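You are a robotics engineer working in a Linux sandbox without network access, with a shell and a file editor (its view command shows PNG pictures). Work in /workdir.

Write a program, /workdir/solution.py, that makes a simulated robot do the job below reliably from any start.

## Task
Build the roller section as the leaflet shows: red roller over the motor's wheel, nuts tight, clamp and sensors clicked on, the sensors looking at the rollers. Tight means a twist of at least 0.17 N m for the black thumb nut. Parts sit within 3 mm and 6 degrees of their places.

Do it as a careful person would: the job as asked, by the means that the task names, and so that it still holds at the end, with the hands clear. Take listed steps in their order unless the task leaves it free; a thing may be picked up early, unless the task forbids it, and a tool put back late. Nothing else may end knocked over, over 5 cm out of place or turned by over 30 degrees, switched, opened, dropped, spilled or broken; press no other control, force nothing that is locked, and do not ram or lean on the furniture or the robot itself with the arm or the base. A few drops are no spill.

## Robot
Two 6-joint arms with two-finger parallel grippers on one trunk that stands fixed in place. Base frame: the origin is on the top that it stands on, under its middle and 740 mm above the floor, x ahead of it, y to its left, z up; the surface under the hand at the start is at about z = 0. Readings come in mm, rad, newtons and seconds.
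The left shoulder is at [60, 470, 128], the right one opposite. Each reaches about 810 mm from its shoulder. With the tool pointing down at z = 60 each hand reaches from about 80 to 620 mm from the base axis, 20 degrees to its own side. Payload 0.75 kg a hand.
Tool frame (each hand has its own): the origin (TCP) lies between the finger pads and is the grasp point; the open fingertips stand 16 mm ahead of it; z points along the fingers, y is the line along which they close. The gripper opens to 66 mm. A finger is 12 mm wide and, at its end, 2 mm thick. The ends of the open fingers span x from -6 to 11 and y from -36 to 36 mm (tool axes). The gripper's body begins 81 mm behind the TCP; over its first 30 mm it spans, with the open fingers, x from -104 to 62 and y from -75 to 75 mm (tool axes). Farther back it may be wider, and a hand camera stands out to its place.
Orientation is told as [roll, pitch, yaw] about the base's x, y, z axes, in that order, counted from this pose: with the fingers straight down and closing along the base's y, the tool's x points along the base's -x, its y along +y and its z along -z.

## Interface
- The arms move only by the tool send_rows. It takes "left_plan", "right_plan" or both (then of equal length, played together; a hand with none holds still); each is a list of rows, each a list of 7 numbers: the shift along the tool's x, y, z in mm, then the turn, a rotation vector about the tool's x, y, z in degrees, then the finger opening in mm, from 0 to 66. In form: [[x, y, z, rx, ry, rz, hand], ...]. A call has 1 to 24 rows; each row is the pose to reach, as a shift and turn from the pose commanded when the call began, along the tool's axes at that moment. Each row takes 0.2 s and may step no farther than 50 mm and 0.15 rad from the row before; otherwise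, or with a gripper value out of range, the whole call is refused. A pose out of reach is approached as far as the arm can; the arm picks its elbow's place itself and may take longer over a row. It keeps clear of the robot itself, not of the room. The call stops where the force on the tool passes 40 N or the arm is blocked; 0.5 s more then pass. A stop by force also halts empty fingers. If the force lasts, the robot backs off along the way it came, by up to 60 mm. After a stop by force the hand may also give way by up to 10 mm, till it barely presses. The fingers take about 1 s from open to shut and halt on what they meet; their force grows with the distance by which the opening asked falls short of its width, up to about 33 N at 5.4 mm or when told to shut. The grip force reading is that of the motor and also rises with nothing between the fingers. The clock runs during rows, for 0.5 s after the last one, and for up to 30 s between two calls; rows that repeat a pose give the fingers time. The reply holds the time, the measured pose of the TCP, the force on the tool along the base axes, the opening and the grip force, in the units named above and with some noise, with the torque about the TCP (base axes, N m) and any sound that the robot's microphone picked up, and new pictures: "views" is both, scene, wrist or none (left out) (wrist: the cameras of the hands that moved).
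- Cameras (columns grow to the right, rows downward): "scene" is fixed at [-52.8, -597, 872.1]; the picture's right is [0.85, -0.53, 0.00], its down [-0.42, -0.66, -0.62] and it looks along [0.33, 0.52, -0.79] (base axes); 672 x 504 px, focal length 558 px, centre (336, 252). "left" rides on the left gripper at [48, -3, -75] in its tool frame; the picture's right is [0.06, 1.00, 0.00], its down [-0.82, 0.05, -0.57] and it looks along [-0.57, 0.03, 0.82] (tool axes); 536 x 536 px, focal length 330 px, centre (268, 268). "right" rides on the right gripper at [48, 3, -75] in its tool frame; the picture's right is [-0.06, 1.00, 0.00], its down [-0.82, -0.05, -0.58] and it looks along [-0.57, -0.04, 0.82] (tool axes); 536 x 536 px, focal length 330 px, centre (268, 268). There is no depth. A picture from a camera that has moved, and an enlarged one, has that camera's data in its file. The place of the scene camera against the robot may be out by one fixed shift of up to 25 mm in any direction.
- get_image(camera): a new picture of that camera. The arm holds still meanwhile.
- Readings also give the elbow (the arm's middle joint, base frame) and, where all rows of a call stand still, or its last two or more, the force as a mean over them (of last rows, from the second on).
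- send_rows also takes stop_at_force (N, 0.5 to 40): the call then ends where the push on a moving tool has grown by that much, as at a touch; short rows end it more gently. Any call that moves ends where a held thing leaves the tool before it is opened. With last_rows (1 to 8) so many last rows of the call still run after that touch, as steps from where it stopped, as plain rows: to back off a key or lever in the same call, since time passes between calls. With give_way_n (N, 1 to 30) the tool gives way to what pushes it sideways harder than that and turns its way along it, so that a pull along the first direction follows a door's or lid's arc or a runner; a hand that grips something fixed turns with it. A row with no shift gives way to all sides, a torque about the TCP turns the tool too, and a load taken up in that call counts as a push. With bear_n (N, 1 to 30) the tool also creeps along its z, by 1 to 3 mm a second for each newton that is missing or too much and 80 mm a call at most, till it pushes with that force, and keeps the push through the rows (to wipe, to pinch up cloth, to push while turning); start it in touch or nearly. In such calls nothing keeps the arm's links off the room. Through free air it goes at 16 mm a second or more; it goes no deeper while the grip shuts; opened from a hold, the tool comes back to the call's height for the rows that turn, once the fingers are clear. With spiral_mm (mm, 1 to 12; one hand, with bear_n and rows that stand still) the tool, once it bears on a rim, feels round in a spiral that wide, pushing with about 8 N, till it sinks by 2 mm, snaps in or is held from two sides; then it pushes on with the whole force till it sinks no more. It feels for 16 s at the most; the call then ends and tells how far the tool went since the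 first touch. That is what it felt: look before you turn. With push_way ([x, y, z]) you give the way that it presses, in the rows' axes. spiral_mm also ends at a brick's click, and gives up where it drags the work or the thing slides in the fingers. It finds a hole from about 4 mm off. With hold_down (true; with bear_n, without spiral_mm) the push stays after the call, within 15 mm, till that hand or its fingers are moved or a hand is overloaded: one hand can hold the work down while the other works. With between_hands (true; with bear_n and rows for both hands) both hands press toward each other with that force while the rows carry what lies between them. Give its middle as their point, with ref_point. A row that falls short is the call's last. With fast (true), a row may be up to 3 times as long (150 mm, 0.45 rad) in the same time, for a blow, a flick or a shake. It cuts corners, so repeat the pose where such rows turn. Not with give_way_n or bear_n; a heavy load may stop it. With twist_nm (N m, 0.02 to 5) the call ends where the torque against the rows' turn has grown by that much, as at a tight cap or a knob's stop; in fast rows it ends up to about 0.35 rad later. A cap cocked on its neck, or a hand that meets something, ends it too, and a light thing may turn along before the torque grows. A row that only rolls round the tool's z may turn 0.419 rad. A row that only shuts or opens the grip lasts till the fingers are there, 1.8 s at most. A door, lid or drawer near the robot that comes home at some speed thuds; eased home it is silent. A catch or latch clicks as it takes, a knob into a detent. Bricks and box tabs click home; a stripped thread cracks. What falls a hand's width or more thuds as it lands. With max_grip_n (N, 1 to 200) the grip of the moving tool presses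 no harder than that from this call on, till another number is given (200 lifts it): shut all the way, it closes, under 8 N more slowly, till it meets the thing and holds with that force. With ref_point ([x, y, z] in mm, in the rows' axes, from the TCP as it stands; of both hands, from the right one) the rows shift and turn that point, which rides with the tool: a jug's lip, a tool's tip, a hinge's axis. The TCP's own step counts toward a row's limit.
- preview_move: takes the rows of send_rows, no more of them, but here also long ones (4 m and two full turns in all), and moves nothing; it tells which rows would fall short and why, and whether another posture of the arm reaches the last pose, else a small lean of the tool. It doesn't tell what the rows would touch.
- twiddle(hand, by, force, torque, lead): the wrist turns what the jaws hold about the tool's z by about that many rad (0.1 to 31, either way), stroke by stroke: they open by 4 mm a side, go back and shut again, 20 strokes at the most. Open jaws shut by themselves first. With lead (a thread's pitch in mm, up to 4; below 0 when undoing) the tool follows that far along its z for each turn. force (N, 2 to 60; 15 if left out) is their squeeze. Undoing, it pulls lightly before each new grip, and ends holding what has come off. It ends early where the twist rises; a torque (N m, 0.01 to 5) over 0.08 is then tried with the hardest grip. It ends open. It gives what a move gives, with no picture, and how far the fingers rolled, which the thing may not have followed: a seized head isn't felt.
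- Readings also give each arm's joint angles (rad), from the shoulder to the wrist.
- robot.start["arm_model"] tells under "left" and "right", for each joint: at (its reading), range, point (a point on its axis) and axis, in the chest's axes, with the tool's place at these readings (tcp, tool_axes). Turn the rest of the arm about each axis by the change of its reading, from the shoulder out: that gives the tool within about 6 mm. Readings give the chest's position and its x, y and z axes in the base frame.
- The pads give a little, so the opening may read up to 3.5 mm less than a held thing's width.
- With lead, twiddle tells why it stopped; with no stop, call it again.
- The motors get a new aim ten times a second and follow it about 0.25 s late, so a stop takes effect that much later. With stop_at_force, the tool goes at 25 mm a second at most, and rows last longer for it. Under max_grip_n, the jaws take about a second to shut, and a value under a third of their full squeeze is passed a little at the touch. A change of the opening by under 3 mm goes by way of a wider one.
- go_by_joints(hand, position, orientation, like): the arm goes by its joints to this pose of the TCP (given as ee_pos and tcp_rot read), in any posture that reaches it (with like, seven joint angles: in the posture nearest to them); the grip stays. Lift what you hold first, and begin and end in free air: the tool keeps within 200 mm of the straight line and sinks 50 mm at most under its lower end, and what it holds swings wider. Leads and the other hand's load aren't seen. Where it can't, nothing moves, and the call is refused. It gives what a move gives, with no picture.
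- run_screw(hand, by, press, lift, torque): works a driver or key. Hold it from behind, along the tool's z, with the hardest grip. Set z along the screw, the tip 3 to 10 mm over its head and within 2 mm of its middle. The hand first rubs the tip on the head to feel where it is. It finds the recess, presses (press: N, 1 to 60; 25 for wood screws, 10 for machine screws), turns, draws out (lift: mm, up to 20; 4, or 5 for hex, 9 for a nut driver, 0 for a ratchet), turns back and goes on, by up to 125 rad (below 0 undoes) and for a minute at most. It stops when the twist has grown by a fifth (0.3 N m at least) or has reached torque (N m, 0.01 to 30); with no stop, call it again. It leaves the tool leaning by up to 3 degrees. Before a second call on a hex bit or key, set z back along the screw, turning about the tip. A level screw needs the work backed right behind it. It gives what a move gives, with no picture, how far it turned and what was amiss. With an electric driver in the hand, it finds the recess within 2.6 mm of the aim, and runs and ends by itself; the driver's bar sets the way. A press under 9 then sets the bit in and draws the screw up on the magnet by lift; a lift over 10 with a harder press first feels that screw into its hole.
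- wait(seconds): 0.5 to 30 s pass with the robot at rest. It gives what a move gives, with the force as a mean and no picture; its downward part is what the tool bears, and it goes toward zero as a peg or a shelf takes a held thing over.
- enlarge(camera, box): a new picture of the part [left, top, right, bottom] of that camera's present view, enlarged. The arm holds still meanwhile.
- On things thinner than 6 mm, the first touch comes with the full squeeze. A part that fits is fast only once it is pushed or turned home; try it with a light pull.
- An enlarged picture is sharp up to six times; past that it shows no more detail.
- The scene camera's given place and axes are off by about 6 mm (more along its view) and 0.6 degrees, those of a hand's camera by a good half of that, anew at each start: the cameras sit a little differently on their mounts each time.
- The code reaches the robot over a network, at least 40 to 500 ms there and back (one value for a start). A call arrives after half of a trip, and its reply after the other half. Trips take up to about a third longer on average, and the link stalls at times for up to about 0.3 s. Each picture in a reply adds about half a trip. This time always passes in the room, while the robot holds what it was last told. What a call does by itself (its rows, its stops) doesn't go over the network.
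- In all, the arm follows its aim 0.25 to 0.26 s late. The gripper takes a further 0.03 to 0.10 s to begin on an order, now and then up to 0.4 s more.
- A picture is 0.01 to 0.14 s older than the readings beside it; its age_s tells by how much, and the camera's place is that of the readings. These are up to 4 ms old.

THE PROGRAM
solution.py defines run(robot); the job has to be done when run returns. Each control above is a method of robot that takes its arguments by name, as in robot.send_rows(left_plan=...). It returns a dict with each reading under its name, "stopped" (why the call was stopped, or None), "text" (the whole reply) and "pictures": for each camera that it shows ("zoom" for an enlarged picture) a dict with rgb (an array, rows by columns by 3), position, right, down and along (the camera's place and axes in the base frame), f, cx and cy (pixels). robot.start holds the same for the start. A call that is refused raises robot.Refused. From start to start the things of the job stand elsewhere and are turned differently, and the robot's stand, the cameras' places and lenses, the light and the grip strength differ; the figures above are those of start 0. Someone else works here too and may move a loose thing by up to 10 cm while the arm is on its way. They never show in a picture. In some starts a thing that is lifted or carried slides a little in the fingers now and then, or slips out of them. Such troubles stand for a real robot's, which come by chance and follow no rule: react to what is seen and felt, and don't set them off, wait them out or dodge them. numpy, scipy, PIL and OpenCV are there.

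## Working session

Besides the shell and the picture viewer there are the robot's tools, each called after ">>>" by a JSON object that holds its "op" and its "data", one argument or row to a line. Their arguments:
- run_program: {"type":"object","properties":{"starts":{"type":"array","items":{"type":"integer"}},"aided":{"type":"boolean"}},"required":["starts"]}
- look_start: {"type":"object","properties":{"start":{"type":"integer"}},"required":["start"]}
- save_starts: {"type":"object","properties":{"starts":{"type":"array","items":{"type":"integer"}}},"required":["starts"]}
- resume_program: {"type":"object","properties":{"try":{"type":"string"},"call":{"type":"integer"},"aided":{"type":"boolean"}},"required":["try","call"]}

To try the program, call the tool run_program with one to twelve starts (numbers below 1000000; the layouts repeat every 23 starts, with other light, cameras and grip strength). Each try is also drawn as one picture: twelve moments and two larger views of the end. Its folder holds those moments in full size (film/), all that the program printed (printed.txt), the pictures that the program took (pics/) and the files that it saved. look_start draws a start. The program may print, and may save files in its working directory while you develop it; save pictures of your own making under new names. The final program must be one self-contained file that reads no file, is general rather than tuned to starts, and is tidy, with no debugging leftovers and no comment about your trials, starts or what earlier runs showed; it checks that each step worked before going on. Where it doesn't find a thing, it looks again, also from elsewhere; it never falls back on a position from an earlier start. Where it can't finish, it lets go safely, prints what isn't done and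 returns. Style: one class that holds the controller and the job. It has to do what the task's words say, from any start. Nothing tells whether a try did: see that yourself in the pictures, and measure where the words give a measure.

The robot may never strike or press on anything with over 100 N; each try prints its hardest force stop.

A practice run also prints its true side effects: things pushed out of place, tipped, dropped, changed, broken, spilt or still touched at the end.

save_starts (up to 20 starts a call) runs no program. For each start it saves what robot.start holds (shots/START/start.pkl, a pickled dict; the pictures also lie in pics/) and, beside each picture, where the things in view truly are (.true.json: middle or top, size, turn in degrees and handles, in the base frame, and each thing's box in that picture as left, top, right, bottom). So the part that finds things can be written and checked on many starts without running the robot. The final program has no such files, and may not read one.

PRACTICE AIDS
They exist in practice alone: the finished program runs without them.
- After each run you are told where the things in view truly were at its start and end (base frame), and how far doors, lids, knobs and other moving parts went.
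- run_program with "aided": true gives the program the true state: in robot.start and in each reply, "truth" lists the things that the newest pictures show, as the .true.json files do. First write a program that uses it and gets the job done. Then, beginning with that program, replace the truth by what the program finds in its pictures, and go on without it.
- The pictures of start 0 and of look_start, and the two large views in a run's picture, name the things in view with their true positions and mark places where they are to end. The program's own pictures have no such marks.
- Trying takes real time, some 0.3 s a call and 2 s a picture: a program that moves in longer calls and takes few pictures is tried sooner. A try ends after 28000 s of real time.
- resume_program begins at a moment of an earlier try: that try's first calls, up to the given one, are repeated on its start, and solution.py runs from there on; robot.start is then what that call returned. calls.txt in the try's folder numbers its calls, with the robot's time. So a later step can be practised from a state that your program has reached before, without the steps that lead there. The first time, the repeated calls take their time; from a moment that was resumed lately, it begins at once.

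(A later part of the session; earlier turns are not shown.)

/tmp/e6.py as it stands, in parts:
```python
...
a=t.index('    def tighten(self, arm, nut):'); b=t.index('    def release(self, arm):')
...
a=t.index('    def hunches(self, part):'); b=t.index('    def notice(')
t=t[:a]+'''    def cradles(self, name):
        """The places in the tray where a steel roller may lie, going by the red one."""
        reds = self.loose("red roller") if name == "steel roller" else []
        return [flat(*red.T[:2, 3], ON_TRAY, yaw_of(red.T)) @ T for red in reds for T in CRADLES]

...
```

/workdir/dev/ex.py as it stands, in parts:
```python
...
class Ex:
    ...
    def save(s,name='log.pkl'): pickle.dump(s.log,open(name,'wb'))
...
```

>>> {"op": "run_program", "data": {
  "starts": [110,111,112,113,114,115,116,117,118,119,120,121]
}}

```text
start 110: the program ran to its end; ended at 3260 s after 1965 calls; force stops 0; side effects: none; picture: runs/034_start110/film.png
truly, at the start (base frame, mm): gear motor middle [262.0, -271.0, 20.0], turned -76.0 degrees; pink side frame middle [469.0, 235.0, 35.0], turned -91.0 degrees; green side frame middle [479.0, -144.0, 35.0], turned -92.0 degrees; steel roller middle [216.0, 445.0, 15.0], turned -54.0 degrees; steel roller middle [245.0, 405.0, 15.0], turned -54.0 degrees; steel roller middle [275.0, 365.0, 15.0], turned -54.0 degrees; steel roller middle [296.0, 505.0, 15.0], turned -54.0 degrees; guide rail middle [326.0, 280.0, 6.0], turned -2.0 degrees; end stop middle [621.0, 444.0, 9.0], turned -71.0 degrees; guide rail middle [330.0, -196.0, 6.0], turned 2.0 degrees; end stop middle [561.0, -346.0, 9.0], turned -75.0 degrees; motor clamp middle [276.0, -388.0, 18.0], turned -99.0 degrees; black thumb nut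 middle [421.0, -278.0, 8.0], turned 104.0 degrees; black thumb nut middle [345.0, -360.0, 8.0], turned 67.0 degrees; black thumb nut middle [368.0, -302.0, 8.0], turned 76.0 degrees; black thumb nut middle [191.0, -263.0, 8.0], turned 124.0 degrees
truly, at the end (base frame, mm): gear motor middle [309.0, 116.0, 36.0], turned -90.0 degrees; pink side frame middle [269.0, 41.0, 50.0], turned -90.0 degrees; green side frame middle [340.0, 40.0, 50.0], turned -90.0 degrees; red drive roller middle [304.0, 135.0, 68.0], turned -91.0 degrees; steel roller middle [304.0, 97.0, 68.0], turned -91.0 degrees; steel roller middle [304.0, 21.0, 68.0], turned -91.0 degrees; steel roller middle [305.0, 59.0, 68.0], turned -91.0 degrees; steel roller middle [304.0, -55.0, 68.0], turned -91.0 degrees; guide rail middle [340.0, 40.0, 82.0], turned -90.0 degrees; end stop middle [305.0, 157.0, 85.0], turned -91.0 degrees; guide rail middle [269.0, 41.0, 82.0], turned 89.0 degrees; end stop middle [304.0, -76.0, 87.0], turned -92.0 degrees; motor clamp middle [304.0, 84.0, 34.0], turned -90.0 degrees; black thumb nut middle [269.0, -120.0, 29.0], turned 144.0 degrees; black thumb nut middle [270.0, 200.0, 29.0], turned 113.0 degrees; black thumb nut middle [340.0, 200.0, 29.0], turned 114.0 degrees
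Trying again, as the right arm didn't get there: stopped in row 9 (right hand): the held thing left the tool; the commanded pose is now the measured one.
Trying again, as the left arm didn't get there: stopped in row 14 (left hand): the held thing left the tool; the commanded pose is now the measured one.
Trying again, as the clamp has come loose.
Trying again, as the stop doesn't go onto its seat.
Trying again, as the stop doesn't go onto its seat.
The roller section is built.

start 111: the program ran to its end; ended at 2872 s after 1581 calls; force stops 0; side effects: none; picture: runs/034_start111/film.png
truly, at the start (base frame, mm): gear motor middle [197.0, -272.0, 20.0], turned -70.0 degrees; pink side frame middle [474.0, 254.0, 35.0], turned -87.0 degrees; green side frame middle [483.0, -119.0, 35.0], turned -91.0 degrees; red drive roller middle [322.0, 436.0, 15.0], turned -76.0 degrees; steel roller middle [213.0, 460.0, 15.0], turned -76.0 degrees; steel roller middle [225.0, 411.0, 15.0], turned -76.0 degrees; steel roller middle [238.0, 363.0, 15.0], turned -76.0 degrees; steel roller middle [310.0, 485.0, 15.0], turned -76.0 degrees; steel roller middle [335.0, 388.0, 15.0], turned -76.0 degrees; guide rail middle [264.0, 287.0, 6.0], turned 4.0 degrees; end stop middle [544.0, 462.0, 9.0], turned -77.0 degrees; guide rail middle [282.0, -176.0, 6.0], turned 4.0 degrees; end stop middle [495.0, -340.0, 9.0], turned -92.0 degrees; motor clamp middle [281.0, -394.0, 18.0], turned -121.0 degrees; black thumb nut middle [408.0, -253.0, 8.0], turned 99.0 degrees; black thumb nut middle [272.0, -221.0, 8.0], turned 67.0 degrees
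truly, at the end (base frame, mm): gear motor middle [309.0, 115.0, 36.0], turned -90.0 degrees; pink side frame middle [270.0, 39.0, 50.0], turned -90.0 degrees; green side frame middle [340.0, 40.0, 50.0], turned -90.0 degrees; red drive roller middle [305.0, 134.0, 68.0], turned -89.0 degrees; steel roller middle [305.0, 97.0, 68.0], turned -89.0 degrees; steel roller middle [306.0, 58.0, 68.0], turned -90.0 degrees; steel roller middle [306.0, 20.0, 68.0], turned -89.0 degrees; steel roller middle [304.0, -56.0, 68.0], turned -90.0 degrees; steel roller middle [306.0, -17.0, 68.0], turned -90.0 degrees; guide rail middle [341.0, 39.0, 82.0], turned -90.0 degrees; end stop middle [306.0, 155.0, 85.0], turned -89.0 degrees; guide rail middle [270.0, 40.0, 82.0], turned 90.0 degrees; end stop middle [304.0, -77.0, 85.0], turned -90.0 degrees; motor clamp middle [304.0, 84.0, 34.0], turned -90.0 degrees; black thumb nut middle [269.0, -120.0, 29.0], turned 115.0 degrees; black thumb nut middle [270.0, 200.0, 29.0], turned 50.0 degrees
The roller section is built.

start 112: the program ran to its end; ended at 2586 s after 1671 calls; force stops 0; side effects: none; picture: runs/034_start112/film.png
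truly, at the start (base frame, mm): gear motor middle [215.0, -279.0, 20.0], turned -62.0 degrees; pink side frame middle [479.0, 245.0, 35.0], turned -92.0 degrees; green side frame middle [490.0, -121.0, 35.0], turned -93.0 degrees; red drive roller middle [321.0, 398.0, 15.0], turned -80.0 degrees; steel roller middle [214.0, 430.0, 15.0], turned -80.0 degrees; steel roller middle [222.0, 381.0, 15.0], turned -80.0 degrees; steel roller middle [230.0, 331.0, 15.0], turned -80.0 degrees; steel roller middle [312.0, 447.0, 15.0], turned -80.0 degrees; steel roller middle [329.0, 348.0, 15.0], turned -80.0 degrees; guide rail middle [320.0, 267.0, 6.0], turned -3.0 degrees; end stop middle [574.0, 357.0, 9.0], turned -90.0 degrees; guide rail middle [282.0, -184.0, 6.0], turned -9.0 degrees; end stop middle [590.0, -383.0, 9.0], turned -79.0 degrees; motor clamp middle [240.0, -435.0, 18.0], turned -73.0 degrees; black thumb nut middle [431.0, -276.0, 8.0], turned 65.0 degrees; black thumb nut middle [310.0, -380.0, 8.0], turned 86.0 degrees
truly, at the end (base frame, mm): gear motor middle [308.0, 116.0, 36.0], turned -90.0 degrees; pink side frame middle [269.0, 40.0, 50.0], turned -90.0 degrees; green side frame middle [338.0, 39.0, 50.0], turned -90.0 degrees; red drive roller middle [304.0, 135.0, 68.0], turned -91.0 degrees; steel roller middle [304.0, 97.0, 68.0], turned -91.0 degrees; steel roller middle [303.0, 59.0, 68.0], turned -91.0 degrees; steel roller middle [303.0, 21.0, 68.0], turned -91.0 degrees; steel roller middle [303.0, -56.0, 68.0], turned -91.0 degrees; steel roller middle [304.0, -17.0, 68.0], turned -91.0 degrees; guide rail middle [338.0, 39.0, 82.0], turned -90.0 degrees; end stop middle [304.0, 156.0, 85.0], turned -91.0 degrees; guide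 rail middle [270.0, 41.0, 82.0], turned 90.0 degrees; end stop middle [303.0, -77.0, 85.0], turned -91.0 degrees; motor clamp middle [304.0, 84.0, 34.0], turned -90.0 degrees; black thumb nut middle [339.0, -120.0, 29.0], turned 112.0 degrees; black thumb nut middle [269.0, 200.0, 29.0], turned 81.0 degrees
Trying again, as the nut has slid too far in the fingers.
The roller section is built.

start 113: the program ran to its end; ended at 2439 s after 1649 calls; force stops 0; side effects: none; picture: runs/034_start113/film.png
truly, at the start (base frame, mm): gear motor middle [167.0, -208.0, 20.0], turned -84.0 degrees; pink side frame middle [480.0, 235.0, 35.0], turned -90.0 degrees; green side frame middle [476.0, -146.0, 35.0], turned -91.0 degrees; red drive roller middle [306.0, 383.0, 15.0], turned -102.0 degrees; steel roller middle [219.0, 453.0, 15.0], turned -102.0 degrees; steel roller middle [208.0, 404.0, 15.0], turned -102.0 degrees; steel roller middle [198.0, 355.0, 15.0], turned -102.0 degrees; steel roller middle [316.0, 432.0, 15.0], turned -102.0 degrees; steel roller middle [296.0, 335.0, 15.0], turned -102.0 degrees; guide rail middle [342.0, 265.0, 6.0], turned -2.0 degrees; end stop middle [518.0, 477.0, 9.0], turned -69.0 degrees; guide rail middle [333.0, -177.0, 6.0], turned 4.0 degrees; end stop middle [486.0, -361.0, 9.0], turned -80.0 degrees; black thumb nut middle [420.0, -239.0, 8.0], turned 70.0 degrees; black thumb nut middle [304.0, -313.0, 8.0], turned 64.0 degrees; black thumb nut middle [394.0, -288.0, 8.0], turned 84.0 degrees
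truly, at the end (base frame, mm): gear motor middle [309.0, 116.0, 36.0], turned -90.0 degrees; pink side frame middle [269.0, 41.0, 50.0], turned -90.0 degrees; green side frame middle [338.0, 41.0, 50.0], turned -90.0 degrees; red drive roller middle [304.0, 136.0, 68.0], turned -90.0 degrees; steel roller middle [304.0, 98.0, 68.0], turned -90.0 degrees; steel roller middle [303.0, 21.0, 68.0], turned -90.0 degrees; steel roller middle [304.0, 59.0, 68.0], turned -90.0 degrees; steel roller middle [303.0, -54.0, 68.0], turned -90.0 degrees; steel roller middle [304.0, -17.0, 68.0], turned -90.0 degrees; guide rail middle [338.0, 41.0, 82.0], turned -90.0 degrees; end stop middle [304.0, 157.0, 85.0], turned -90.0 degrees; guide rail middle [269.0, 41.0, 82.0], turned 90.0 degrees; end stop middle [303.0, -76.0, 85.0], turned -90.0 degrees; motor clamp middle [304.0, 84.0, 34.0], turned -90.0 degrees; black thumb nut middle [268.0, -120.0, 29.0], turned 113.0 degrees; black thumb nut middle [269.0, 200.0, 29.0], turned 39.0 degrees
Trying again, as the right arm doesn't settle.
The roller section is built.

start 114: the program ran to its end; ended at 2382 s after 1510 calls; force stops 0; side effects: none; picture: runs/034_start114/film.png
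truly, at the start (base frame, mm): gear motor middle [214.0, -345.0, 20.0], turned -123.0 degrees; pink side frame middle [477.0, 181.0, 35.0], turned -90.0 degrees; green side frame middle [478.0, -186.0, 35.0], turned -92.0 degrees; red drive roller middle [284.0, 360.0, 15.0], turned -79.0 degrees; steel roller middle [177.0, 389.0, 15.0], turned -79.0 degrees; steel roller middle [186.0, 340.0, 15.0], turned -79.0 degrees; steel roller middle [196.0, 291.0, 15.0], turned -79.0 degrees; steel roller middle [275.0, 409.0, 15.0], turned -79.0 degrees; steel roller middle [294.0, 311.0, 15.0], turned -79.0 degrees; guide rail middle [314.0, 225.0, 6.0], turned -7.0 degrees; end stop middle [606.0, 333.0, 9.0], turned -103.0 degrees; guide rail middle [306.0, -248.0, 6.0], turned 5.0 degrees; end stop middle [521.0, -427.0, 9.0], turned -118.0 degrees; motor clamp middle [277.0, -434.0, 18.0], turned -66.0 degrees; black thumb nut middle [403.0, -321.0, 8.0], turned 98.0 degrees; black thumb nut middle [429.0, -386.0, 8.0], turned 100.0 degrees
truly, at the end (base frame, mm): gear motor middle [308.0, 66.0, 36.0], turned -91.0 degrees; pink side frame middle [268.0, -10.0, 50.0], turned -90.0 degrees; green side frame middle [338.0, -11.0, 50.0], turned -90.0 degrees; red drive roller middle [304.0, 84.0, 68.0], turned -90.0 degrees; steel roller middle [303.0, 47.0, 68.0], turned 89.0 degrees; steel roller middle [304.0, 8.0, 68.0], turned -91.0 degrees; steel roller middle [303.0, -29.0, 68.0], turned -91.0 degrees; steel roller middle [303.0, -106.0, 68.0], turned -91.0 degrees; steel roller middle [303.0, -67.0, 68.0], turned -91.0 degrees; guide rail middle [269.0, -11.0, 82.0], turned -90.0 degrees; end stop middle [303.0, 106.0, 85.0], turned -90.0 degrees;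 guide rail middle [338.0, -11.0, 82.0], turned 90.0 degrees; end stop middle [304.0, -126.0, 85.0], turned -91.0 degrees; motor clamp middle [304.0, 34.0, 34.0], turned 90.0 degrees; black thumb nut middle [339.0, -170.0, 29.0], turned 117.0 degrees; black thumb nut middle [269.0, -170.0, 29.0], turned 152.0 degrees
Trying again, as the left arm didn't get there: out of reach.
The roller section is built.

start 115: the program ran to its end; ended at 2170 s after 1466 calls; force stops 0; side effects: none; picture: runs/034_start115/film.png
truly, at the start (base frame, mm): gear motor middle [176.0, -264.0, 20.0], turned -73.0 degrees; pink side frame middle [488.0, 209.0, 35.0], turned -88.0 degrees; green side frame middle [471.0, -161.0, 35.0], turned -92.0 degrees; red drive roller middle [329.0, 386.0, 15.0], turned -105.0 degrees; steel roller middle [246.0, 461.0, 15.0], turned -105.0 degrees; steel roller middle [232.0, 413.0, 15.0], turned -105.0 degrees; steel roller middle [219.0, 365.0, 15.0], turned -105.0 degrees; steel roller middle [342.0, 435.0, 15.0], turned -105.0 degrees; steel roller middle [316.0, 338.0, 15.0], turned -105.0 degrees; guide rail middle [276.0, 269.0, 6.0], turned -8.0 degrees; end stop middle [497.0, 509.0, 9.0], turned -93.0 degrees; guide rail middle [320.0, -181.0, 6.0], turned -7.0 degrees; end stop middle [503.0, -376.0, 9.0], turned -95.0 degrees; motor clamp middle [208.0, -378.0, 18.0], turned -110.0 degrees; black thumb nut middle [417.0, -237.0, 8.0], turned 81.0 degrees; black thumb nut middle [401.0, -285.0, 8.0], turned 60.0 degrees
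truly, at the end (base frame, mm): gear motor middle [309.0, 116.0, 36.0], turned -90.0 degrees; pink side frame middle [270.0, 40.0, 50.0], turned -90.0 degrees; green side frame middle [340.0, 41.0, 50.0], turned -90.0 degrees; red drive roller middle [306.0, 135.0, 68.0], turned -90.0 degrees; steel roller middle [305.0, 59.0, 68.0], turned -90.0 degrees; steel roller middle [305.0, -17.0, 68.0], turned -90.0 degrees; steel roller middle [306.0, 21.0, 68.0], turned -90.0 degrees; steel roller middle [306.0, 98.0, 68.0], turned -90.0 degrees; steel roller middle [305.0, -55.0, 68.0], turned -90.0 degrees; guide rail middle [341.0, 40.0, 82.0], turned -90.0 degrees; end stop middle [305.0, 157.0, 85.0], turned -90.0 degrees; guide rail middle [269.0, 40.0, 82.0], turned 90.0 degrees; end stop middle [304.0, -76.0, 85.0], turned -89.0 degrees; motor clamp middle [304.0, 84.0, 34.0], turned 90.0 degrees; black thumb nut middle [269.0, -120.0, 29.0], turned 60.0 degrees; black thumb nut middle [339.0, -120.0, 29.0], turned 61.0 degrees
The roller section is built.

start 116: the program ran to its end; ended at 4500 s after 2861 calls; force stops 0; side effects: none; picture: runs/034_start116/film.png
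truly, at the start (base frame, mm): pink side frame middle [476.0, 222.0, 35.0], turned -91.0 degrees; green side frame middle [470.0, -182.0, 35.0], turned -89.0 degrees; red drive roller middle [325.0, 456.0, 15.0], turned -76.0 degrees; steel roller middle [216.0, 481.0, 15.0], turned -76.0 degrees; steel roller middle [228.0, 432.0, 15.0], turned -76.0 degrees; steel roller middle [240.0, 384.0, 15.0], turned -76.0 degrees; steel roller middle [314.0, 504.0, 15.0], turned -76.0 degrees; steel roller middle [337.0, 407.0, 15.0], turned -76.0 degrees; guide rail middle [247.0, 266.0, 6.0], turned -9.0 degrees; end stop middle [616.0, 410.0, 9.0], turned -98.0 degrees; guide rail middle [334.0, -221.0, 6.0], turned 4.0 degrees; end stop middle [614.0, -299.0, 9.0], turned -81.0 degrees; motor clamp middle [331.0, -437.0, 18.0], turned -124.0 degrees; black thumb nut middle [408.0, -278.0, 8.0], turned 118.0 degrees; black thumb nut middle [343.0, -372.0, 8.0], turned 67.0 degrees; black thumb nut middle [390.0, -372.0, 8.0], turned 91.0 degrees
truly, at the end (base frame, mm): pink side frame middle [268.0, 40.0, 50.0], turned -90.0 degrees; green side frame middle [340.0, 40.0, 50.0], turned -90.0 degrees; red drive roller middle [303.0, 135.0, 68.0], turned -90.0 degrees; steel roller middle [303.0, 97.0, 68.0], turned -90.0 degrees; steel roller middle [303.0, 59.0, 68.0], turned -90.0 degrees; steel roller middle [305.0, 21.0, 68.0], turned -90.0 degrees; steel roller middle [305.0, -55.0, 68.0], turned -91.0 degrees; steel roller middle [304.0, -17.0, 68.0], turned -90.0 degrees; guide rail middle [340.0, 40.0, 82.0], turned -90.0 degrees; end stop middle [616.0, 410.0, 9.0], turned -98.0 degrees; guide rail middle [267.0, 41.0, 82.0], turned 90.0 degrees; end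 stop middle [163.0, 30.0, 9.0], turned -180.0 degrees; black thumb nut middle [339.0, -120.0, 29.0], turned 142.0 degrees; black thumb nut middle [269.0, -120.0, 29.0], turned 143.0 degrees; black thumb nut middle [269.0, 200.0, 29.0], turned 113.0 degrees; end sensor middle [284.0, -329.0, 14.0], turned -82.0 degrees
Trying again, as the rail doesn't go onto its seat.
Trying again, as the stop doesn't go onto its seat.
Trying again, as the stop doesn't go onto its seat.
Trying again, as the stop doesn't go onto its seat.
Trying again, as the stop doesn't go onto its seat.
Trying again, as the stop doesn't go onto its seat.
Trying again, as the stop doesn't go onto its seat.
Stopped, as the stop doesn't go onto its seat. Not mounted: stop, stop, sensor, sensor

start 117: the program ran to its end; ended at 2520 s after 1586 calls; force stops 0; side effects: none; picture: runs/034_start117/film.png
truly, at the start (base frame, mm): gear motor middle [128.0, -186.0, 20.0], turned -103.0 degrees; pink side frame middle [489.0, 214.0, 35.0], turned -91.0 degrees; green side frame middle [481.0, -171.0, 35.0], turned -94.0 degrees; red drive roller middle [350.0, 447.0, 15.0], turned -77.0 degrees; steel roller middle [241.0, 473.0, 15.0], turned -77.0 degrees; steel roller middle [253.0, 424.0, 15.0], turned -77.0 degrees; steel roller middle [264.0, 376.0, 15.0], turned -77.0 degrees; steel roller middle [339.0, 496.0, 15.0], turned -77.0 degrees; steel roller middle [361.0, 398.0, 15.0], turned -77.0 degrees; guide rail middle [298.0, 267.0, 6.0], turned -2.0 degrees; end stop middle [512.0, 433.0, 9.0], turned -69.0 degrees; guide rail middle [309.0, -184.0, 6.0], turned 0.0 degrees; end stop middle [420.0, -426.0, 9.0], turned -88.0 degrees; motor clamp middle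 [308.0, -410.0, 18.0], turned -106.0 degrees; black thumb nut middle [424.0, -223.0, 8.0], turned 67.0 degrees; black thumb nut middle [424.0, -277.0, 8.0], turned 65.0 degrees
truly, at the end (base frame, mm): gear motor middle [309.0, 115.0, 36.0], turned -90.0 degrees; pink side frame middle [269.0, 41.0, 50.0], turned -90.0 degrees; green side frame middle [339.0, 39.0, 50.0], turned -90.0 degrees; red drive roller middle [304.0, 135.0, 68.0], turned -92.0 degrees; steel roller middle [304.0, 59.0, 68.0], turned -92.0 degrees; steel roller middle [303.0, 22.0, 68.0], turned -92.0 degrees; steel roller middle [305.0, 97.0, 68.0], turned -92.0 degrees; steel roller middle [304.0, -54.0, 68.0], turned -92.0 degrees; steel roller middle [304.0, -17.0, 68.0], turned -92.0 degrees; guide rail middle [338.0, 40.0, 82.0], turned -90.0 degrees; end stop middle [304.0, 156.0, 85.0], turned -92.0 degrees; guide rail middle [269.0, 41.0, 82.0], turned 90.0 degrees; end stop middle [304.0, -75.0, 85.0], turned -92.0 degrees; motor clamp middle [305.0, 84.0, 34.0], turned -90.0 degrees; black thumb nut middle [270.0, 200.0, 29.0], turned 54.0 degrees; black thumb nut middle [340.0, 200.0, 29.0], turned 40.0 degrees
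The roller section is built.

start 118: the program ran to its end; ended at 2988 s after 1887 calls; force stops 0; side effects: none; picture: runs/034_start118/film.png
truly, at the start (base frame, mm): gear motor middle [153.0, -186.0, 20.0], turned -72.0 degrees; pink side frame middle [472.0, 263.0, 35.0], turned -92.0 degrees; green side frame middle [474.0, -126.0, 35.0], turned -93.0 degrees; red drive roller middle [355.0, 437.0, 15.0], turned -62.0 degrees; steel roller middle [243.0, 435.0, 15.0], turned -62.0 degrees; steel roller middle [266.0, 391.0, 15.0], turned -62.0 degrees; steel roller middle [290.0, 346.0, 15.0], turned -62.0 degrees; steel roller middle [332.0, 481.0, 15.0], turned -62.0 degrees; steel roller middle [378.0, 393.0, 15.0], turned -62.0 degrees; guide rail middle [302.0, 283.0, 6.0], turned -1.0 degrees; end stop middle [589.0, 463.0, 9.0], turned -74.0 degrees; guide rail middle [321.0, -194.0, 6.0], turned -1.0 degrees; end stop middle [521.0, -343.0, 9.0], turned -118.0 degrees; motor clamp middle [230.0, -403.0, 18.0], turned -121.0 degrees; black thumb nut middle [392.0, -243.0, 8.0], turned 106.0 degrees; black thumb nut middle [445.0, -342.0, 8.0], turned 80.0 degrees
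truly, at the end (base frame, mm): gear motor middle [309.0, 116.0, 36.0], turned -90.0 degrees; pink side frame middle [269.0, 41.0, 50.0], turned -90.0 degrees; green side frame middle [340.0, 40.0, 50.0], turned -90.0 degrees; red drive roller middle [305.0, 136.0, 68.0], turned -90.0 degrees; steel roller middle [306.0, 21.0, 68.0], turned -91.0 degrees; steel roller middle [305.0, 60.0, 68.0], turned -90.0 degrees; steel roller middle [306.0, 97.0, 68.0], turned -91.0 degrees; steel roller middle [306.0, -54.0, 68.0], turned -91.0 degrees; steel roller middle [305.0, -16.0, 68.0], turned -91.0 degrees; guide rail middle [341.0, 39.0, 82.0], turned -90.0 degrees; end stop middle [304.0, 157.0, 91.0], turned 89.0 degrees; guide rail middle [269.0, 41.0, 82.0], turned 90.0 degrees; end stop middle [305.0, -76.0, 85.0], turned 88.0 degrees; motor clamp middle [305.0, 84.0, 34.0], turned 90.0 degrees; black thumb nut middle [270.0, 200.0, 29.0], turned 100.0 degrees; black thumb nut middle [340.0, 200.0, 29.0], turned 114.0 degrees
Trying again, as the stop doesn't go onto its seat.
Trying again, as the stop doesn't go onto its seat.
The roller section is built.

start 119: the program ran to its end; ended at 2617 s after 1625 calls; force stops 0; side effects: none; picture: runs/034_start119/film.png
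truly, at the start (base frame, mm): gear motor middle [152.0, -233.0, 20.0], turned -73.0 degrees; pink side frame middle [484.0, 265.0, 35.0], turned -93.0 degrees; green side frame middle [483.0, -146.0, 35.0], turned -93.0 degrees; red drive roller middle [347.0, 426.0, 15.0], turned -84.0 degrees; steel roller middle [243.0, 465.0, 15.0], turned -84.0 degrees; steel roller middle [248.0, 416.0, 15.0], turned -84.0 degrees; steel roller middle [253.0, 366.0, 15.0], turned -84.0 degrees; steel roller middle [342.0, 476.0, 15.0], turned -84.0 degrees; steel roller middle [353.0, 377.0, 15.0], turned -84.0 degrees; guide rail middle [301.0, 267.0, 6.0], turned 8.0 degrees; end stop middle [480.0, 521.0, 9.0], turned -70.0 degrees; guide rail middle [304.0, -226.0, 6.0], turned -3.0 degrees; end stop middle [593.0, -294.0, 9.0], turned -100.0 degrees; motor clamp middle [301.0, -420.0, 18.0], turned -62.0 degrees; black thumb nut middle [345.0, -175.0, 8.0], turned 92.0 degrees; black thumb nut middle [301.0, -354.0, 8.0], turned 86.0 degrees
truly, at the end (base frame, mm): gear motor middle [308.0, 115.0, 36.0], turned -91.0 degrees; pink side frame middle [268.0, 41.0, 50.0], turned -90.0 degrees; green side frame middle [339.0, 40.0, 50.0], turned -90.0 degrees; red drive roller middle [303.0, 136.0, 68.0], turned -91.0 degrees; steel roller middle [302.0, 22.0, 68.0], turned -91.0 degrees; steel roller middle [304.0, 59.0, 68.0], turned -91.0 degrees; steel roller middle [303.0, 98.0, 68.0], turned -91.0 degrees; steel roller middle [304.0, -55.0, 68.0], turned -91.0 degrees; steel roller middle [303.0, -16.0, 68.0], turned -91.0 degrees; guide rail middle [338.0, 40.0, 82.0], turned -90.0 degrees; end stop middle [304.0, 156.0, 85.0], turned -91.0 degrees; guide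 rail middle [267.0, 41.0, 82.0], turned 90.0 degrees; end stop middle [303.0, -76.0, 85.0], turned 89.0 degrees; motor clamp middle [304.0, 84.0, 34.0], turned 90.0 degrees; black thumb nut middle [269.0, 200.0, 29.0], turned 81.0 degrees; black thumb nut middle [338.0, -120.0, 29.0], turned 141.0 degrees
The roller section is built.

start 120: the program ran to its end; ended at 2479 s after 1611 calls; force stops 0; side effects: none; picture: runs/034_start120/film.png
truly, at the start (base frame, mm): gear motor middle [137.0, -203.0, 20.0], turned -86.0 degrees; pink side frame middle [473.0, 214.0, 35.0], turned -87.0 degrees; green side frame middle [477.0, -171.0, 35.0], turned -92.0 degrees; red drive roller middle [337.0, 407.0, 15.0], turned -78.0 degrees; steel roller middle [229.0, 435.0, 15.0], turned -78.0 degrees; steel roller middle [240.0, 386.0, 15.0], turned -78.0 degrees; steel roller middle [250.0, 337.0, 15.0], turned -78.0 degrees; steel roller middle [327.0, 456.0, 15.0], turned -78.0 degrees; steel roller middle [348.0, 359.0, 15.0], turned -78.0 degrees; guide rail middle [330.0, 266.0, 6.0], turned 4.0 degrees; end stop middle [505.0, 490.0, 9.0], turned -56.0 degrees; guide rail middle [303.0, -205.0, 6.0], turned -12.0 degrees; end stop middle [466.0, -407.0, 9.0], turned -93.0 degrees; motor clamp middle [280.0, -412.0, 18.0], turned -119.0 degrees; black thumb nut middle [328.0, -312.0, 8.0], turned 77.0 degrees; black thumb nut middle [389.0, -282.0, 8.0], turned 81.0 degrees
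truly, at the end (base frame, mm): gear motor middle [308.0, 117.0, 36.0], turned -90.0 degrees; pink side frame middle [269.0, 41.0, 50.0], turned -90.0 degrees; green side frame middle [339.0, 39.0, 50.0], turned -90.0 degrees; red drive roller middle [304.0, 135.0, 68.0], turned -92.0 degrees; steel roller middle [304.0, 97.0, 68.0], turned -92.0 degrees; steel roller middle [303.0, 22.0, 68.0], turned -92.0 degrees; steel roller middle [304.0, 59.0, 68.0], turned -92.0 degrees; steel roller middle [304.0, -54.0, 68.0], turned -92.0 degrees; steel roller middle [304.0, -16.0, 68.0], turned -91.0 degrees; guide rail middle [339.0, 38.0, 82.0], turned -90.0 degrees; end stop middle [304.0, 156.0, 85.0], turned -92.0 degrees; guide rail middle [270.0, 41.0, 82.0], turned 90.0 degrees; end stop middle [303.0, -77.0, 85.0], turned -92.0 degrees; motor clamp middle [304.0, 84.0, 34.0], turned -90.0 degrees; black thumb nut middle [339.0, 200.0, 29.0], turned 56.0 degrees; black thumb nut middle [339.0, -120.0, 29.0], turned 81.0 degrees
The roller section is built.

start 121: the program ran to its end; ended at 3145 s after 1624 calls; force stops 0; side effects: none; picture: runs/034_start121/film.png
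truly, at the start (base frame, mm): pink side frame middle [474.0, 238.0, 35.0], turned -91.0 degrees; green side frame middle [467.0, -140.0, 35.0], turned -90.0 degrees; red drive roller middle [337.0, 399.0, 15.0], turned -114.0 degrees; steel roller middle [266.0, 485.0, 15.0], turned -114.0 degrees; steel roller middle [246.0, 440.0, 15.0], turned -114.0 degrees; steel roller middle [226.0, 394.0, 15.0], turned -114.0 degrees; steel roller middle [358.0, 445.0, 15.0], turned -114.0 degrees; steel roller middle [317.0, 353.0, 15.0], turned -114.0 degrees; guide rail middle [302.0, 263.0, 6.0], turned 1.0 degrees; end stop middle [578.0, 376.0, 9.0], turned -54.0 degrees; guide rail middle [308.0, -220.0, 6.0], turned 5.0 degrees; end stop middle [613.0, -352.0, 9.0], turned -124.0 degrees; motor clamp middle [266.0, -412.0, 18.0], turned -94.0 degrees; black thumb nut middle [422.0, -285.0, 8.0], turned 90.0 degrees; black thumb nut middle [522.0, -263.0, 8.0], turned 83.0 degrees; black thumb nut middle [415.0, -343.0, 8.0], turned 91.0 degrees
truly, at the end (base frame, mm): gear motor middle [308.0, 115.0, 36.0], turned -90.0 degrees; pink side frame middle [269.0, 40.0, 50.0], turned -90.0 degrees; green side frame middle [339.0, 40.0, 50.0], turned -90.0 degrees; red drive roller middle [305.0, 135.0, 68.0], turned -91.0 degrees; steel roller middle [304.0, -16.0, 68.0], turned -91.0 degrees; steel roller middle [304.0, 59.0, 68.0], turned -90.0 degrees; steel roller middle [303.0, 98.0, 68.0], turned -91.0 degrees; steel roller middle [305.0, 22.0, 68.0], turned -90.0 degrees; steel roller middle [303.0, -55.0, 68.0], turned -91.0 degrees; guide rail middle [339.0, 40.0, 82.0], turned -90.0 degrees; end stop middle [303.0, 156.0, 85.0], turned -91.0 degrees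; guide rail middle [269.0, 41.0, 82.0], turned 90.0 degrees; end stop middle [304.0, -76.0, 85.0], turned 90.0 degrees; motor clamp middle [304.0, 84.0, 34.0], turned -90.0 degrees; black thumb nut middle [269.0, -120.0, 29.0], turned 118.0 degrees; black thumb nut middle [269.0, 200.0, 29.0], turned 80.0 degrees
The roller section is built.
```

```bash
cd /workdir; nproc; uptime; cmp solution.py dev/solution_034.py && echo same; for r in 034 027; do for d in $(ls -d runs/${r}_start* | sort -V); do echo "$d first $(ls -tr --time-style=+%T -l $d/pics | sed -n 2p | awk '{print $6}') last $(ls -t --time-style=+%T -l $d/pics | sed -n 2p | awk '{print $6}') film $(stat -c %y $d/film.png | cut -c12-19) sol $(stat -c %y $d/solution.py | cut -c12-19) npics $(ls $d/pics/*.png | wc -l)"; done; done
```

```text
2
 21:48:06 up  9:47,  0 users,  load average: 0.00, 0.00, 0.00
same
runs/034_start110 first 00:00:00 last 00:00:00 film 00:00:00 sol 19:45:35 npics 336
runs/034_start111 first 00:00:00 last 00:00:00 film 00:00:00 sol 19:45:09 npics 263
runs/034_start112 first 00:00:00 last 00:00:00 film 00:00:00 sol 19:45:35 npics 272
runs/034_start113 first 00:00:00 last 00:00:00 film 00:00:00 sol 19:44:41 npics 253
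runs/034_start114 first 00:00:00 last 00:00:00 film 00:00:00 sol 19:44:42 npics 259
runs/034_start115 first 00:00:00 last 00:00:00 film 00:00:00 sol 19:45:09 npics 234
runs/034_start116 first 00:00:00 last 00:00:00 film 00:00:00 sol 19:44:41 npics 512
runs/034_start117 first 00:00:00 last 00:00:00 film 00:00:00 sol 19:45:07 npics 243
runs/034_start118 first 00:00:00 last 00:00:00 film 00:00:00 sol 19:44:40 npics 326
runs/034_start119 first 00:00:00 last 00:00:00 film 00:00:00 sol 19:45:33 npics 271
runs/034_start120 first 00:00:00 last 00:00:00 film 00:00:00 sol 19:45:35 npics 259
runs/034_start121 first 00:00:00 last 00:00:00 film 00:00:00 sol 19:45:09 npics 263
runs/027_start98 first 00:00:00 last 00:00:00 film 00:00:00 sol 16:27:35 npics 238
runs/027_start99 first 00:00:00 last 00:00:00 film 00:00:00 sol 16:28:11 npics 221
runs/027_start100 first 00:00:00 last 00:00:00 film 00:00:00 sol 16:27:36 npics 250
runs/027_start101 first 00:00:00 last 00:00:00 film 00:00:00 sol 16:27:36 npics 264
runs/027_start102 first 00:00:00 last 00:00:00 film 00:00:00 sol 16:28:51 npics 245
runs/027_start103 first 00:00:00 last 00:00:00 film 00:00:00 sol 16:28:10 npics 238
runs/027_start104 first 00:00:00 last 00:00:00 film 00:00:00 sol 16:27:36 npics 245
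runs/027_start105 first 00:00:00 last 00:00:00 film 00:00:00 sol 16:28:50 npics 237
runs/027_start106 first 00:00:00 last 00:00:00 film 00:00:00 sol 16:28:07 npics 246
runs/027_start107 first 00:00:00 last 00:00:00 film 00:00:00 sol 16:28:48 npics 253
runs/027_start108 first 00:00:00 last 00:00:00 film 00:00:00 sol 16:28:10 npics 248
runs/027_start109 first 00:00:00 last 00:00:00 film 00:00:00 sol 16:28:55 npics 289
```

```bash
cd /workdir; sed -n 1,86p src/ab_models.py | grep -n "def rail_solids\|def stop_solids\|def frame_solids" -A14 | cut -c1-150; sed -n 150,186p src/ab_models.py; cat dev/endview.py; cat dev/v.py; ls runs/034_start118 runs/034_start118/film; ls runs/034_start118/pics | tail -5
```

```text
40:def frame_solids(paint):
41-    floor = 49.3
42-    solids = [box(paint, -174, 174, -12, 12, 0, 5.5, 0.7), box(paint, -126, 126, -4, 4, 5.5, floor, 0.7)]
43-    for a, b in zip([-126] + [x + 3.5 for x in SLOTS], [x - 3.5 for x in SLOTS] + [126]):
44-        outline = [(a, floor), (b, floor), (b, WALL_TOP - 2), (b - 2, WALL_TOP), (a + 2, WALL_TOP), (a, WALL_TOP - 2)]
45-        solids.append(prism(paint, outline, -4, 4, 1, 0.7))
46-    solids += [rod("steel", (x, 0, WALL_TOP), (x, 0, 69), 2.5, 1.0) for x in (-116, -76, 76, 116)]
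47-    return solids + [hole(x, 0, 5.5, 3.6) for x in (-160, 160)]
48-
49-
50-def nut_solids():
51-    angles = np.radians(np.arange(12) * 30 + 15)
52-    return [prism("black", 12.35 * np.c_[np.cos(angles), np.sin(angles)], 4, 15, 2, 0.7),
53-            rod("black", (0, 0, 0), (0, 0, 4), 7), hole(0, 0, 15, 3.35, "bore")]
54-
--
61:def rail_solids():
62-    return [box("purple", -105, 105, -6, 6, 0, 12, 0.7)] + [hole(x, 0, 12, 3) for x in (-76, 76)]
63-
64-
65:def stop_solids():
66-    return [box("yellow", -7, 7, -43, 43, 0, 18, 0.7)] + [hole(0, y, 18, 3.2, "olive") for y in (-35, 35)]
67-
68-
69-def sensor_solids():
70-    return [box("blue", -13, 13, -9, 9, 0, 28, 0.8), prism("white", [(-8, 6), (0, -6), (8, 6)], 27.9, 28.03),
71-            rod("black", (-4, -9, 22), (-4, -15, 22), 2.5, 1.5), rod("steel", (4, -9, 22), (4, -15, 22), 2.5, 1.5)]
72-
73-
74-@functools.lru_cache(maxsize=16)
75-def fingers(opening, paint="hidden"):
76-    """Both fingers in the tool's axes."""
77-    solids = []
78-    for s in (-1, 1):
79-        corners = np.array([(7.8, 0.1, 16), (-2.1, 0.1, 16), (7.8, 2, 16), (-2.1, 2, 16),
TILTS = (0, -8, 8, -16, 16, -24, 24, -32, 32)
PLATE = kind(plate_solids(), "plate", 1, 360, [], 0, rests=(PLATE_TOP,))
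TRAY = shape([box("tray", -25, 25, -42, 42, 0, 3.9)])
ON_TRAY = 15.0
CRADLES = [pose((x, y, 0)) for x in (-50, 0, 50) for y in (-100, 0, 100) if x or y]  # a roller's neighbours in the tray
KINDS = {
    "pink frame": frame_kind("pink"),
    "green frame": frame_kind("green"),
    "rail": kind(rail_solids(), "purple", 2, 180, grasps((0, 0, 3), "y", 12, TILTS), 8.7, (76, 0)),
    "stop": kind(stop_solids(), "yellow", 2, 180, grasps((0, 0, 5), "x", 14, TILTS), 8.7, (0, 35)),
    "red roller": roller_kind("red", 1),
    "clamp": kind(clamp_solids(), "pink", 1, 180,
                  grasps((0, 0, 18), "y", 44, TILTS) + grasps((0, 0, 20), "x", 16, TILTS), 7.5, (0, 18),
                  spares=grasps((0, 16, 18), "x", 16, TILTS), click=True),
    "sensor": kind(sensor_solids(), "white", 2, 360, grasps((0, 0, 10), "x", 26, TILTS[:5]), 10, (8, 0), click=True),
    "motor": kind(motor_solids(), "gear", 1, 360, grasps((11, 0, 9), "y", 24), 5, (40, 0),
                  spares=[grasp for grasp in grasps((13, 0, 9), "y", 24, TILTS) if grasp.T[0, 2] < -0.1]),
    "steel roller": roller_kind("steel", 5),
    "nut": kind(nut_solids(), "black", 4, 30, grasps((0, 0, 8), "y", 24, pad=0.5), 11.5,
                spares=grasps((0, 0, 7), "y", 24, TILTS[3:7]),
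                falls=[(tipped, tipped - 80, grasps((0, y + 3, z), "x", 24, (35, -35)), grasps((0, y, z), "x", 24))
                       for tipped, y, z in ((90, -9.5, -7), (180, 0, -13))]),
}

# The leaflet's steps: the part, its seat on the plate, and the frames that carry it.
BOTH = ("pink frame", "green frame")
STEPS = ([("motor", flat(-76, 0), ()), ("clamp", flat(-44.2, 0), ()),
          ("green frame", flat(0, 35), ()), ("pink frame", flat(0, -35), ())]
         + [("nut", flat(x, y, 5.5), ()) for x in (160, -160) for y in (35, -35)]
         + [("red roller" if x == SLOTS[0] else "steel roller", flat(x, 0, 52.3), BOTH) for x in SLOTS[::-1]]
         + [("rail", flat(0, 35, WALL_TOP), BOTH[1:]), ("rail", flat(0, -35, WALL_TOP), BOTH[:1])]
         + [("stop", flat(x, 0, WALL_TOP), BOTH) for x in (116, -116)]
         + [("sensor", flat(x, 64, 58), ()) for x in (76, -76)])

# The hands keep off the back wall, its window sill, the side wall and the leaflet's stand, whose y counts from the
# plate's, and off the camera mast and the arms' feet.
SIDE_WALL = 585.0
import sys,glob
from PIL import Image, ImageDraw
runs=sorted(glob.glob('/workdir/runs/%s_start*/'%sys.argv[1]),key=lambda s:int(s.split('start')[-1][:-1]))
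runs=[r for r in runs if 'is built' in open(r+'printed.txt').read()]
W=400
M=Image.new('RGB',(4*W,((len(runs)+3)//4)*W))
for i,r in enumerate(runs):
    f=sorted(glob.glob(r+'pics/*.png'),key=lambda s:int(s.split('/')[-1].split('_')[0]))[-1]
    im=Image.open(f).convert('RGB').rotate(180).resize((W,W),Image.LANCZOS); ImageDraw.Draw(im).text((4,4),r.split('/')[-2],fill=(255,255,0)); M.paste(im,(i%4*W,i//4*W))
M.save('/tmp/a.png')
M=Image.new('RGB',(4*W,((len(runs)+3)//4)*W))
for i,r in enumerate(runs):
    im=Image.open(r+'film/'+sorted(__import__('os').listdir(r+'film'))[-1]).convert('RGB').crop((235,120,415,300)).resize((W,W),Image.LANCZOS); ImageDraw.Draw(im).text((4,4),r.split('/')[-2],fill=(255,255,0)); M.paste(im,(i%4*W,i//4*W))
M.save('/tmp/b.png')
"""v.py RUN cols scale n n ... [box=l,t,r,b] [raw] [names=a,b]"""
from tools import *
r=Run(sys.argv[1]); cols=int(sys.argv[2]); sc=float(sys.argv[3])
opt=dict(a.split('=') for a in sys.argv[4:] if '=' in a); ims=[]
for a in sys.argv[4:]:
    if '=' in a: continue
    raw=a.endswith('r'); n=int(a.rstrip('r')); n=min(r.files,key=lambda k:abs(k-n))
    if raw: im=Image.open(r.files[n]).convert('RGB').rotate(180).resize((int(536*sc),)*2,Image.BICUBIC)
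    else: im=show(r,n,opt['names'].split(',') if 'names' in opt else None,max(1,int(sc))).resize((int(536*sc),)*2,Image.BICUBIC)
    if 'box' in opt: im=im.crop([int(float(x)*sc) for x in opt['box'].split(',')])
    if 'gain' in opt: im=im.point(lambda v:int(255*(v/255)**float(opt['gain'])))
    ImageDraw.Draw(im).text((3,13),str(n),fill=(255,255,0)); ims.append(im)
mont(ims,cols)
runs/034_start118:
calls.txt
film
film.png
pics
printed.txt
solution.py

runs/034_start118/film:
00_0s.png
01_61s.png
02_162s.png
03_261s.png
04_500s.png
05_767s.png
06_1046s.png
07_1289s.png
08_1759s.png
09_2165s.png
10_2803s.png
11_2988s.png
947_left.png
961_left.json
961_left.png
969_left.json
969_left.png
```

```bash
cd /workdir; for r in $(ls runs | cut -c1-3 | sort -u | sed -n '12,34p'); do n=$(ls -d runs/${r}_start* | wc -l); a=$(stat -c %Y runs/${r}_start*/solution.py | sort | head -1); b=$(stat -c %Y runs/${r}_start* | sort | tail -1); c=$(cat runs/${r}_start*/calls.txt | wc -l); echo "$r n=$n min=$(( (b-a)/60 )) calls=$c"; done; for s in 110 111 112 113 114 115 116 117 118 119 120 121; do echo -n "$s:$(stat -c %y runs/034_start$s | cut -c12-16) "; done; echo
python - <<'EOF'
from PIL import Image, ImageDraw
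import glob
def pics(s): return sorted(glob.glob(f'/workdir/runs/034_start{s}/pics/*.png'),key=lambda f:int(f.split('/')[-1].split('_')[0]))
sel=[pics(118)[i] for i in (-34,-30,-28,-26,-24,-22,-20,-18,-16,-14,-8,-1)]
M=Image.new('RGB',(4*400,3*400))
for i,f in enumerate(sel):
    im=Image.open(f).convert('RGB').rotate(180).resize((400,400),Image.LANCZOS); ImageDraw.Draw(im).text((4,4),f.split('/')[-1],fill=(255,255,0)); M.paste(im,(i%4*400,i//4*400))
M.save('/tmp/a.png')
EOF
```

```text
014 n=4 min=873 calls=2973
015 n=1 min=838 calls=596
016 n=1 min=825 calls=745
017 n=6 min=780 calls=12136
018 n=1 min=702 calls=85
019 n=1 min=691 calls=389
020 n=12 min=672 calls=22079
021 n=12 min=561 calls=19223
022 n=12 min=438 calls=15653
023 n=1 min=363 calls=666
024 n=12 min=328 calls=17287
025 n=1 min=9 calls=262
026 n=8 min=235 calls=3804
027 n=12 min=65 calls=17739
028 n=8 min=10 calls=1155
029 n=6 min=2 calls=264
030 n=6 min=10 calls=939
031 n=8 min=16 calls=1480
032 n=8 min=13 calls=1594
033 n=8 min=20 calls=1857
034 n=12 min=99 calls=21036
110:20:54 111:20:44 112:20:40 113:20:38 114:20:39 115:20:33 116:21:24 117:20:39 118:20:52 119:20:41 120:20:39 121:20:47 
```

View /tmp/a.png

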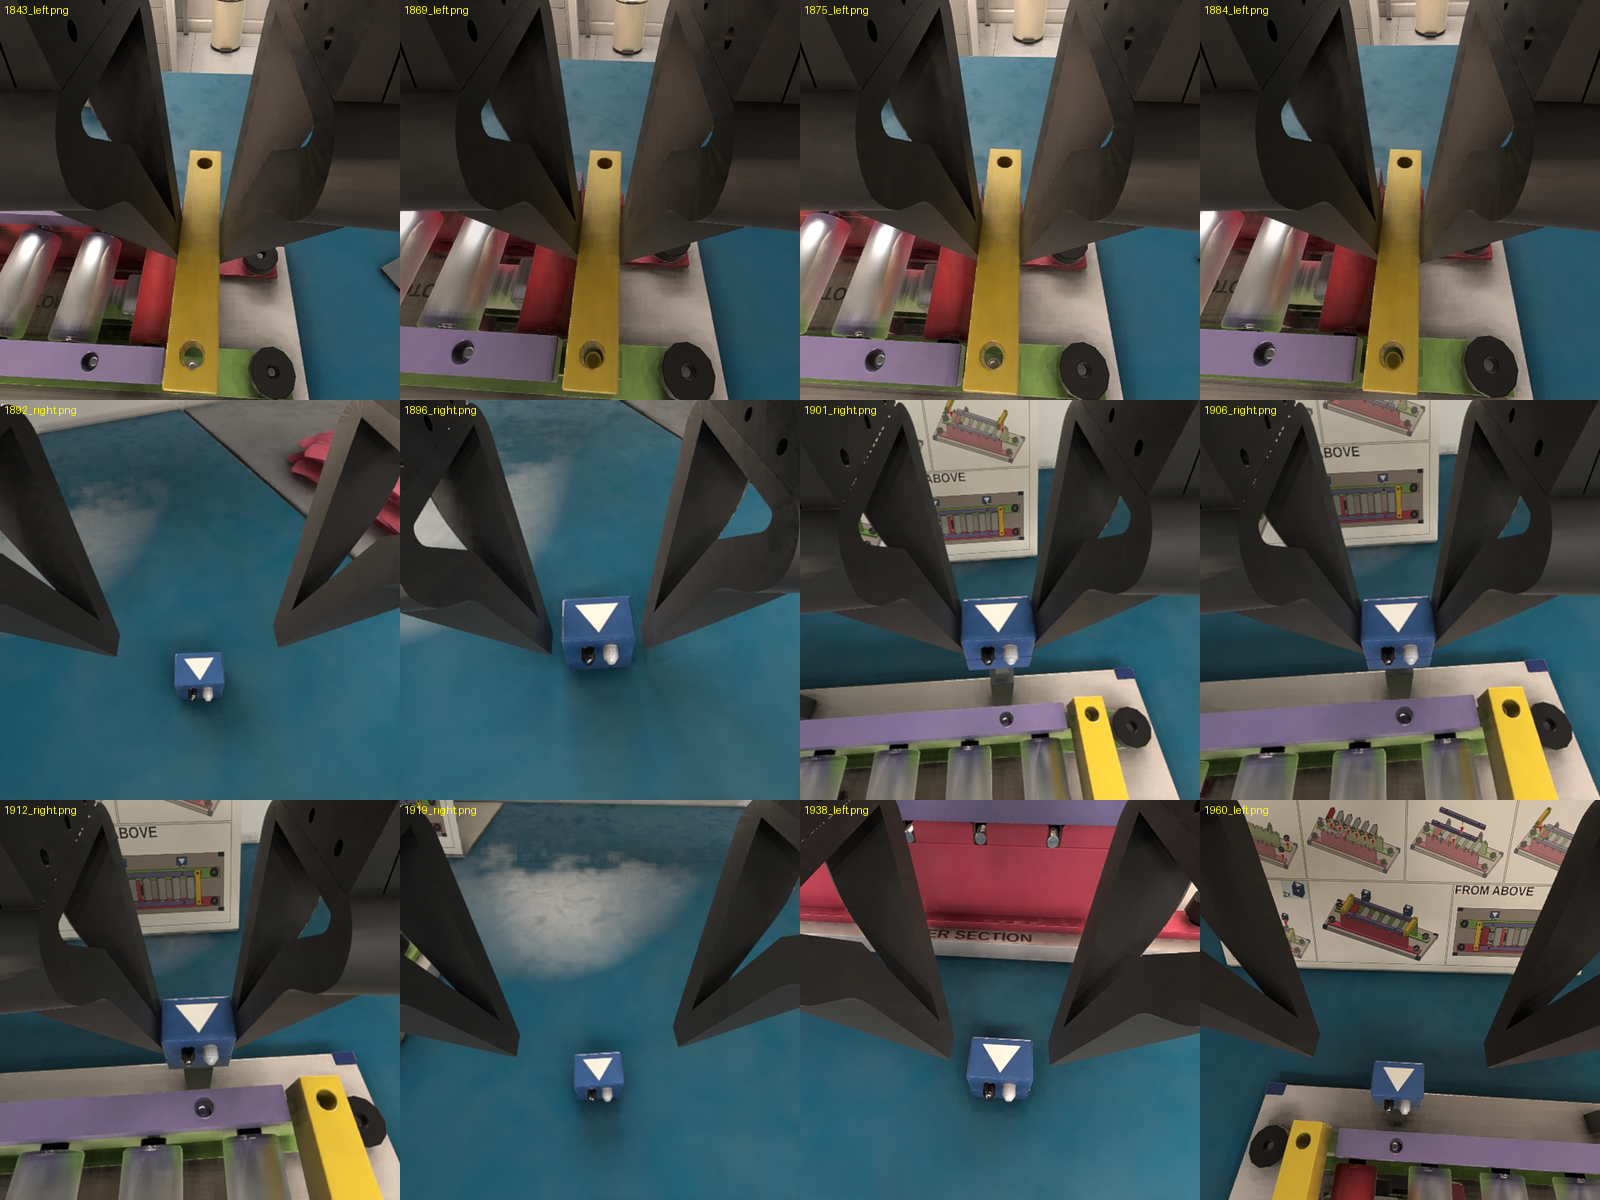

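```bash
cd /workdir; python - <<'EOF'
from PIL import Image, ImageDraw
import glob
def pics(s): return sorted(glob.glob(f'/workdir/runs/034_start{s}/pics/*.png'),key=lambda f:int(f.split('/')[-1].split('_')[0]))
p=pics(118); print([f.split('/')[-1] for f in p[-25:]])
sel=[p[i] for i in (-24,-23,-22,-7,-2,-1)]
M=Image.new('RGB',(3*536,2*536))
for i,f in enumerate(sel):
    im=Image.open(f).convert('RGB').rotate(180); ImageDraw.Draw(im).text((4,4),f.split('/')[-1],fill=(255,255,0)); M.paste(im,(i%3*536,i//3*536))
M.save('/tmp/c.png')
EOF
cd dev; timeout 100 python endview.py 034
```

```text
['1888_left.png', '1892_right.png', '1894_right.png', '1896_right.png', '1898_right.png', '1901_right.png', '1903_right.png', '1906_right.png', '1908_right.png', '1912_right.png', '1916_right.png', '1919_right.png', '1921_right.png', '1923_right.png', '1925_right.png', '1928_right.png', '1936_left.png', '1938_left.png', '1941_left.png', '1944_left.png', '1946_left.png', '1948_left.png', '1952_left.png', '1956_left.png', '1960_left.png']
```

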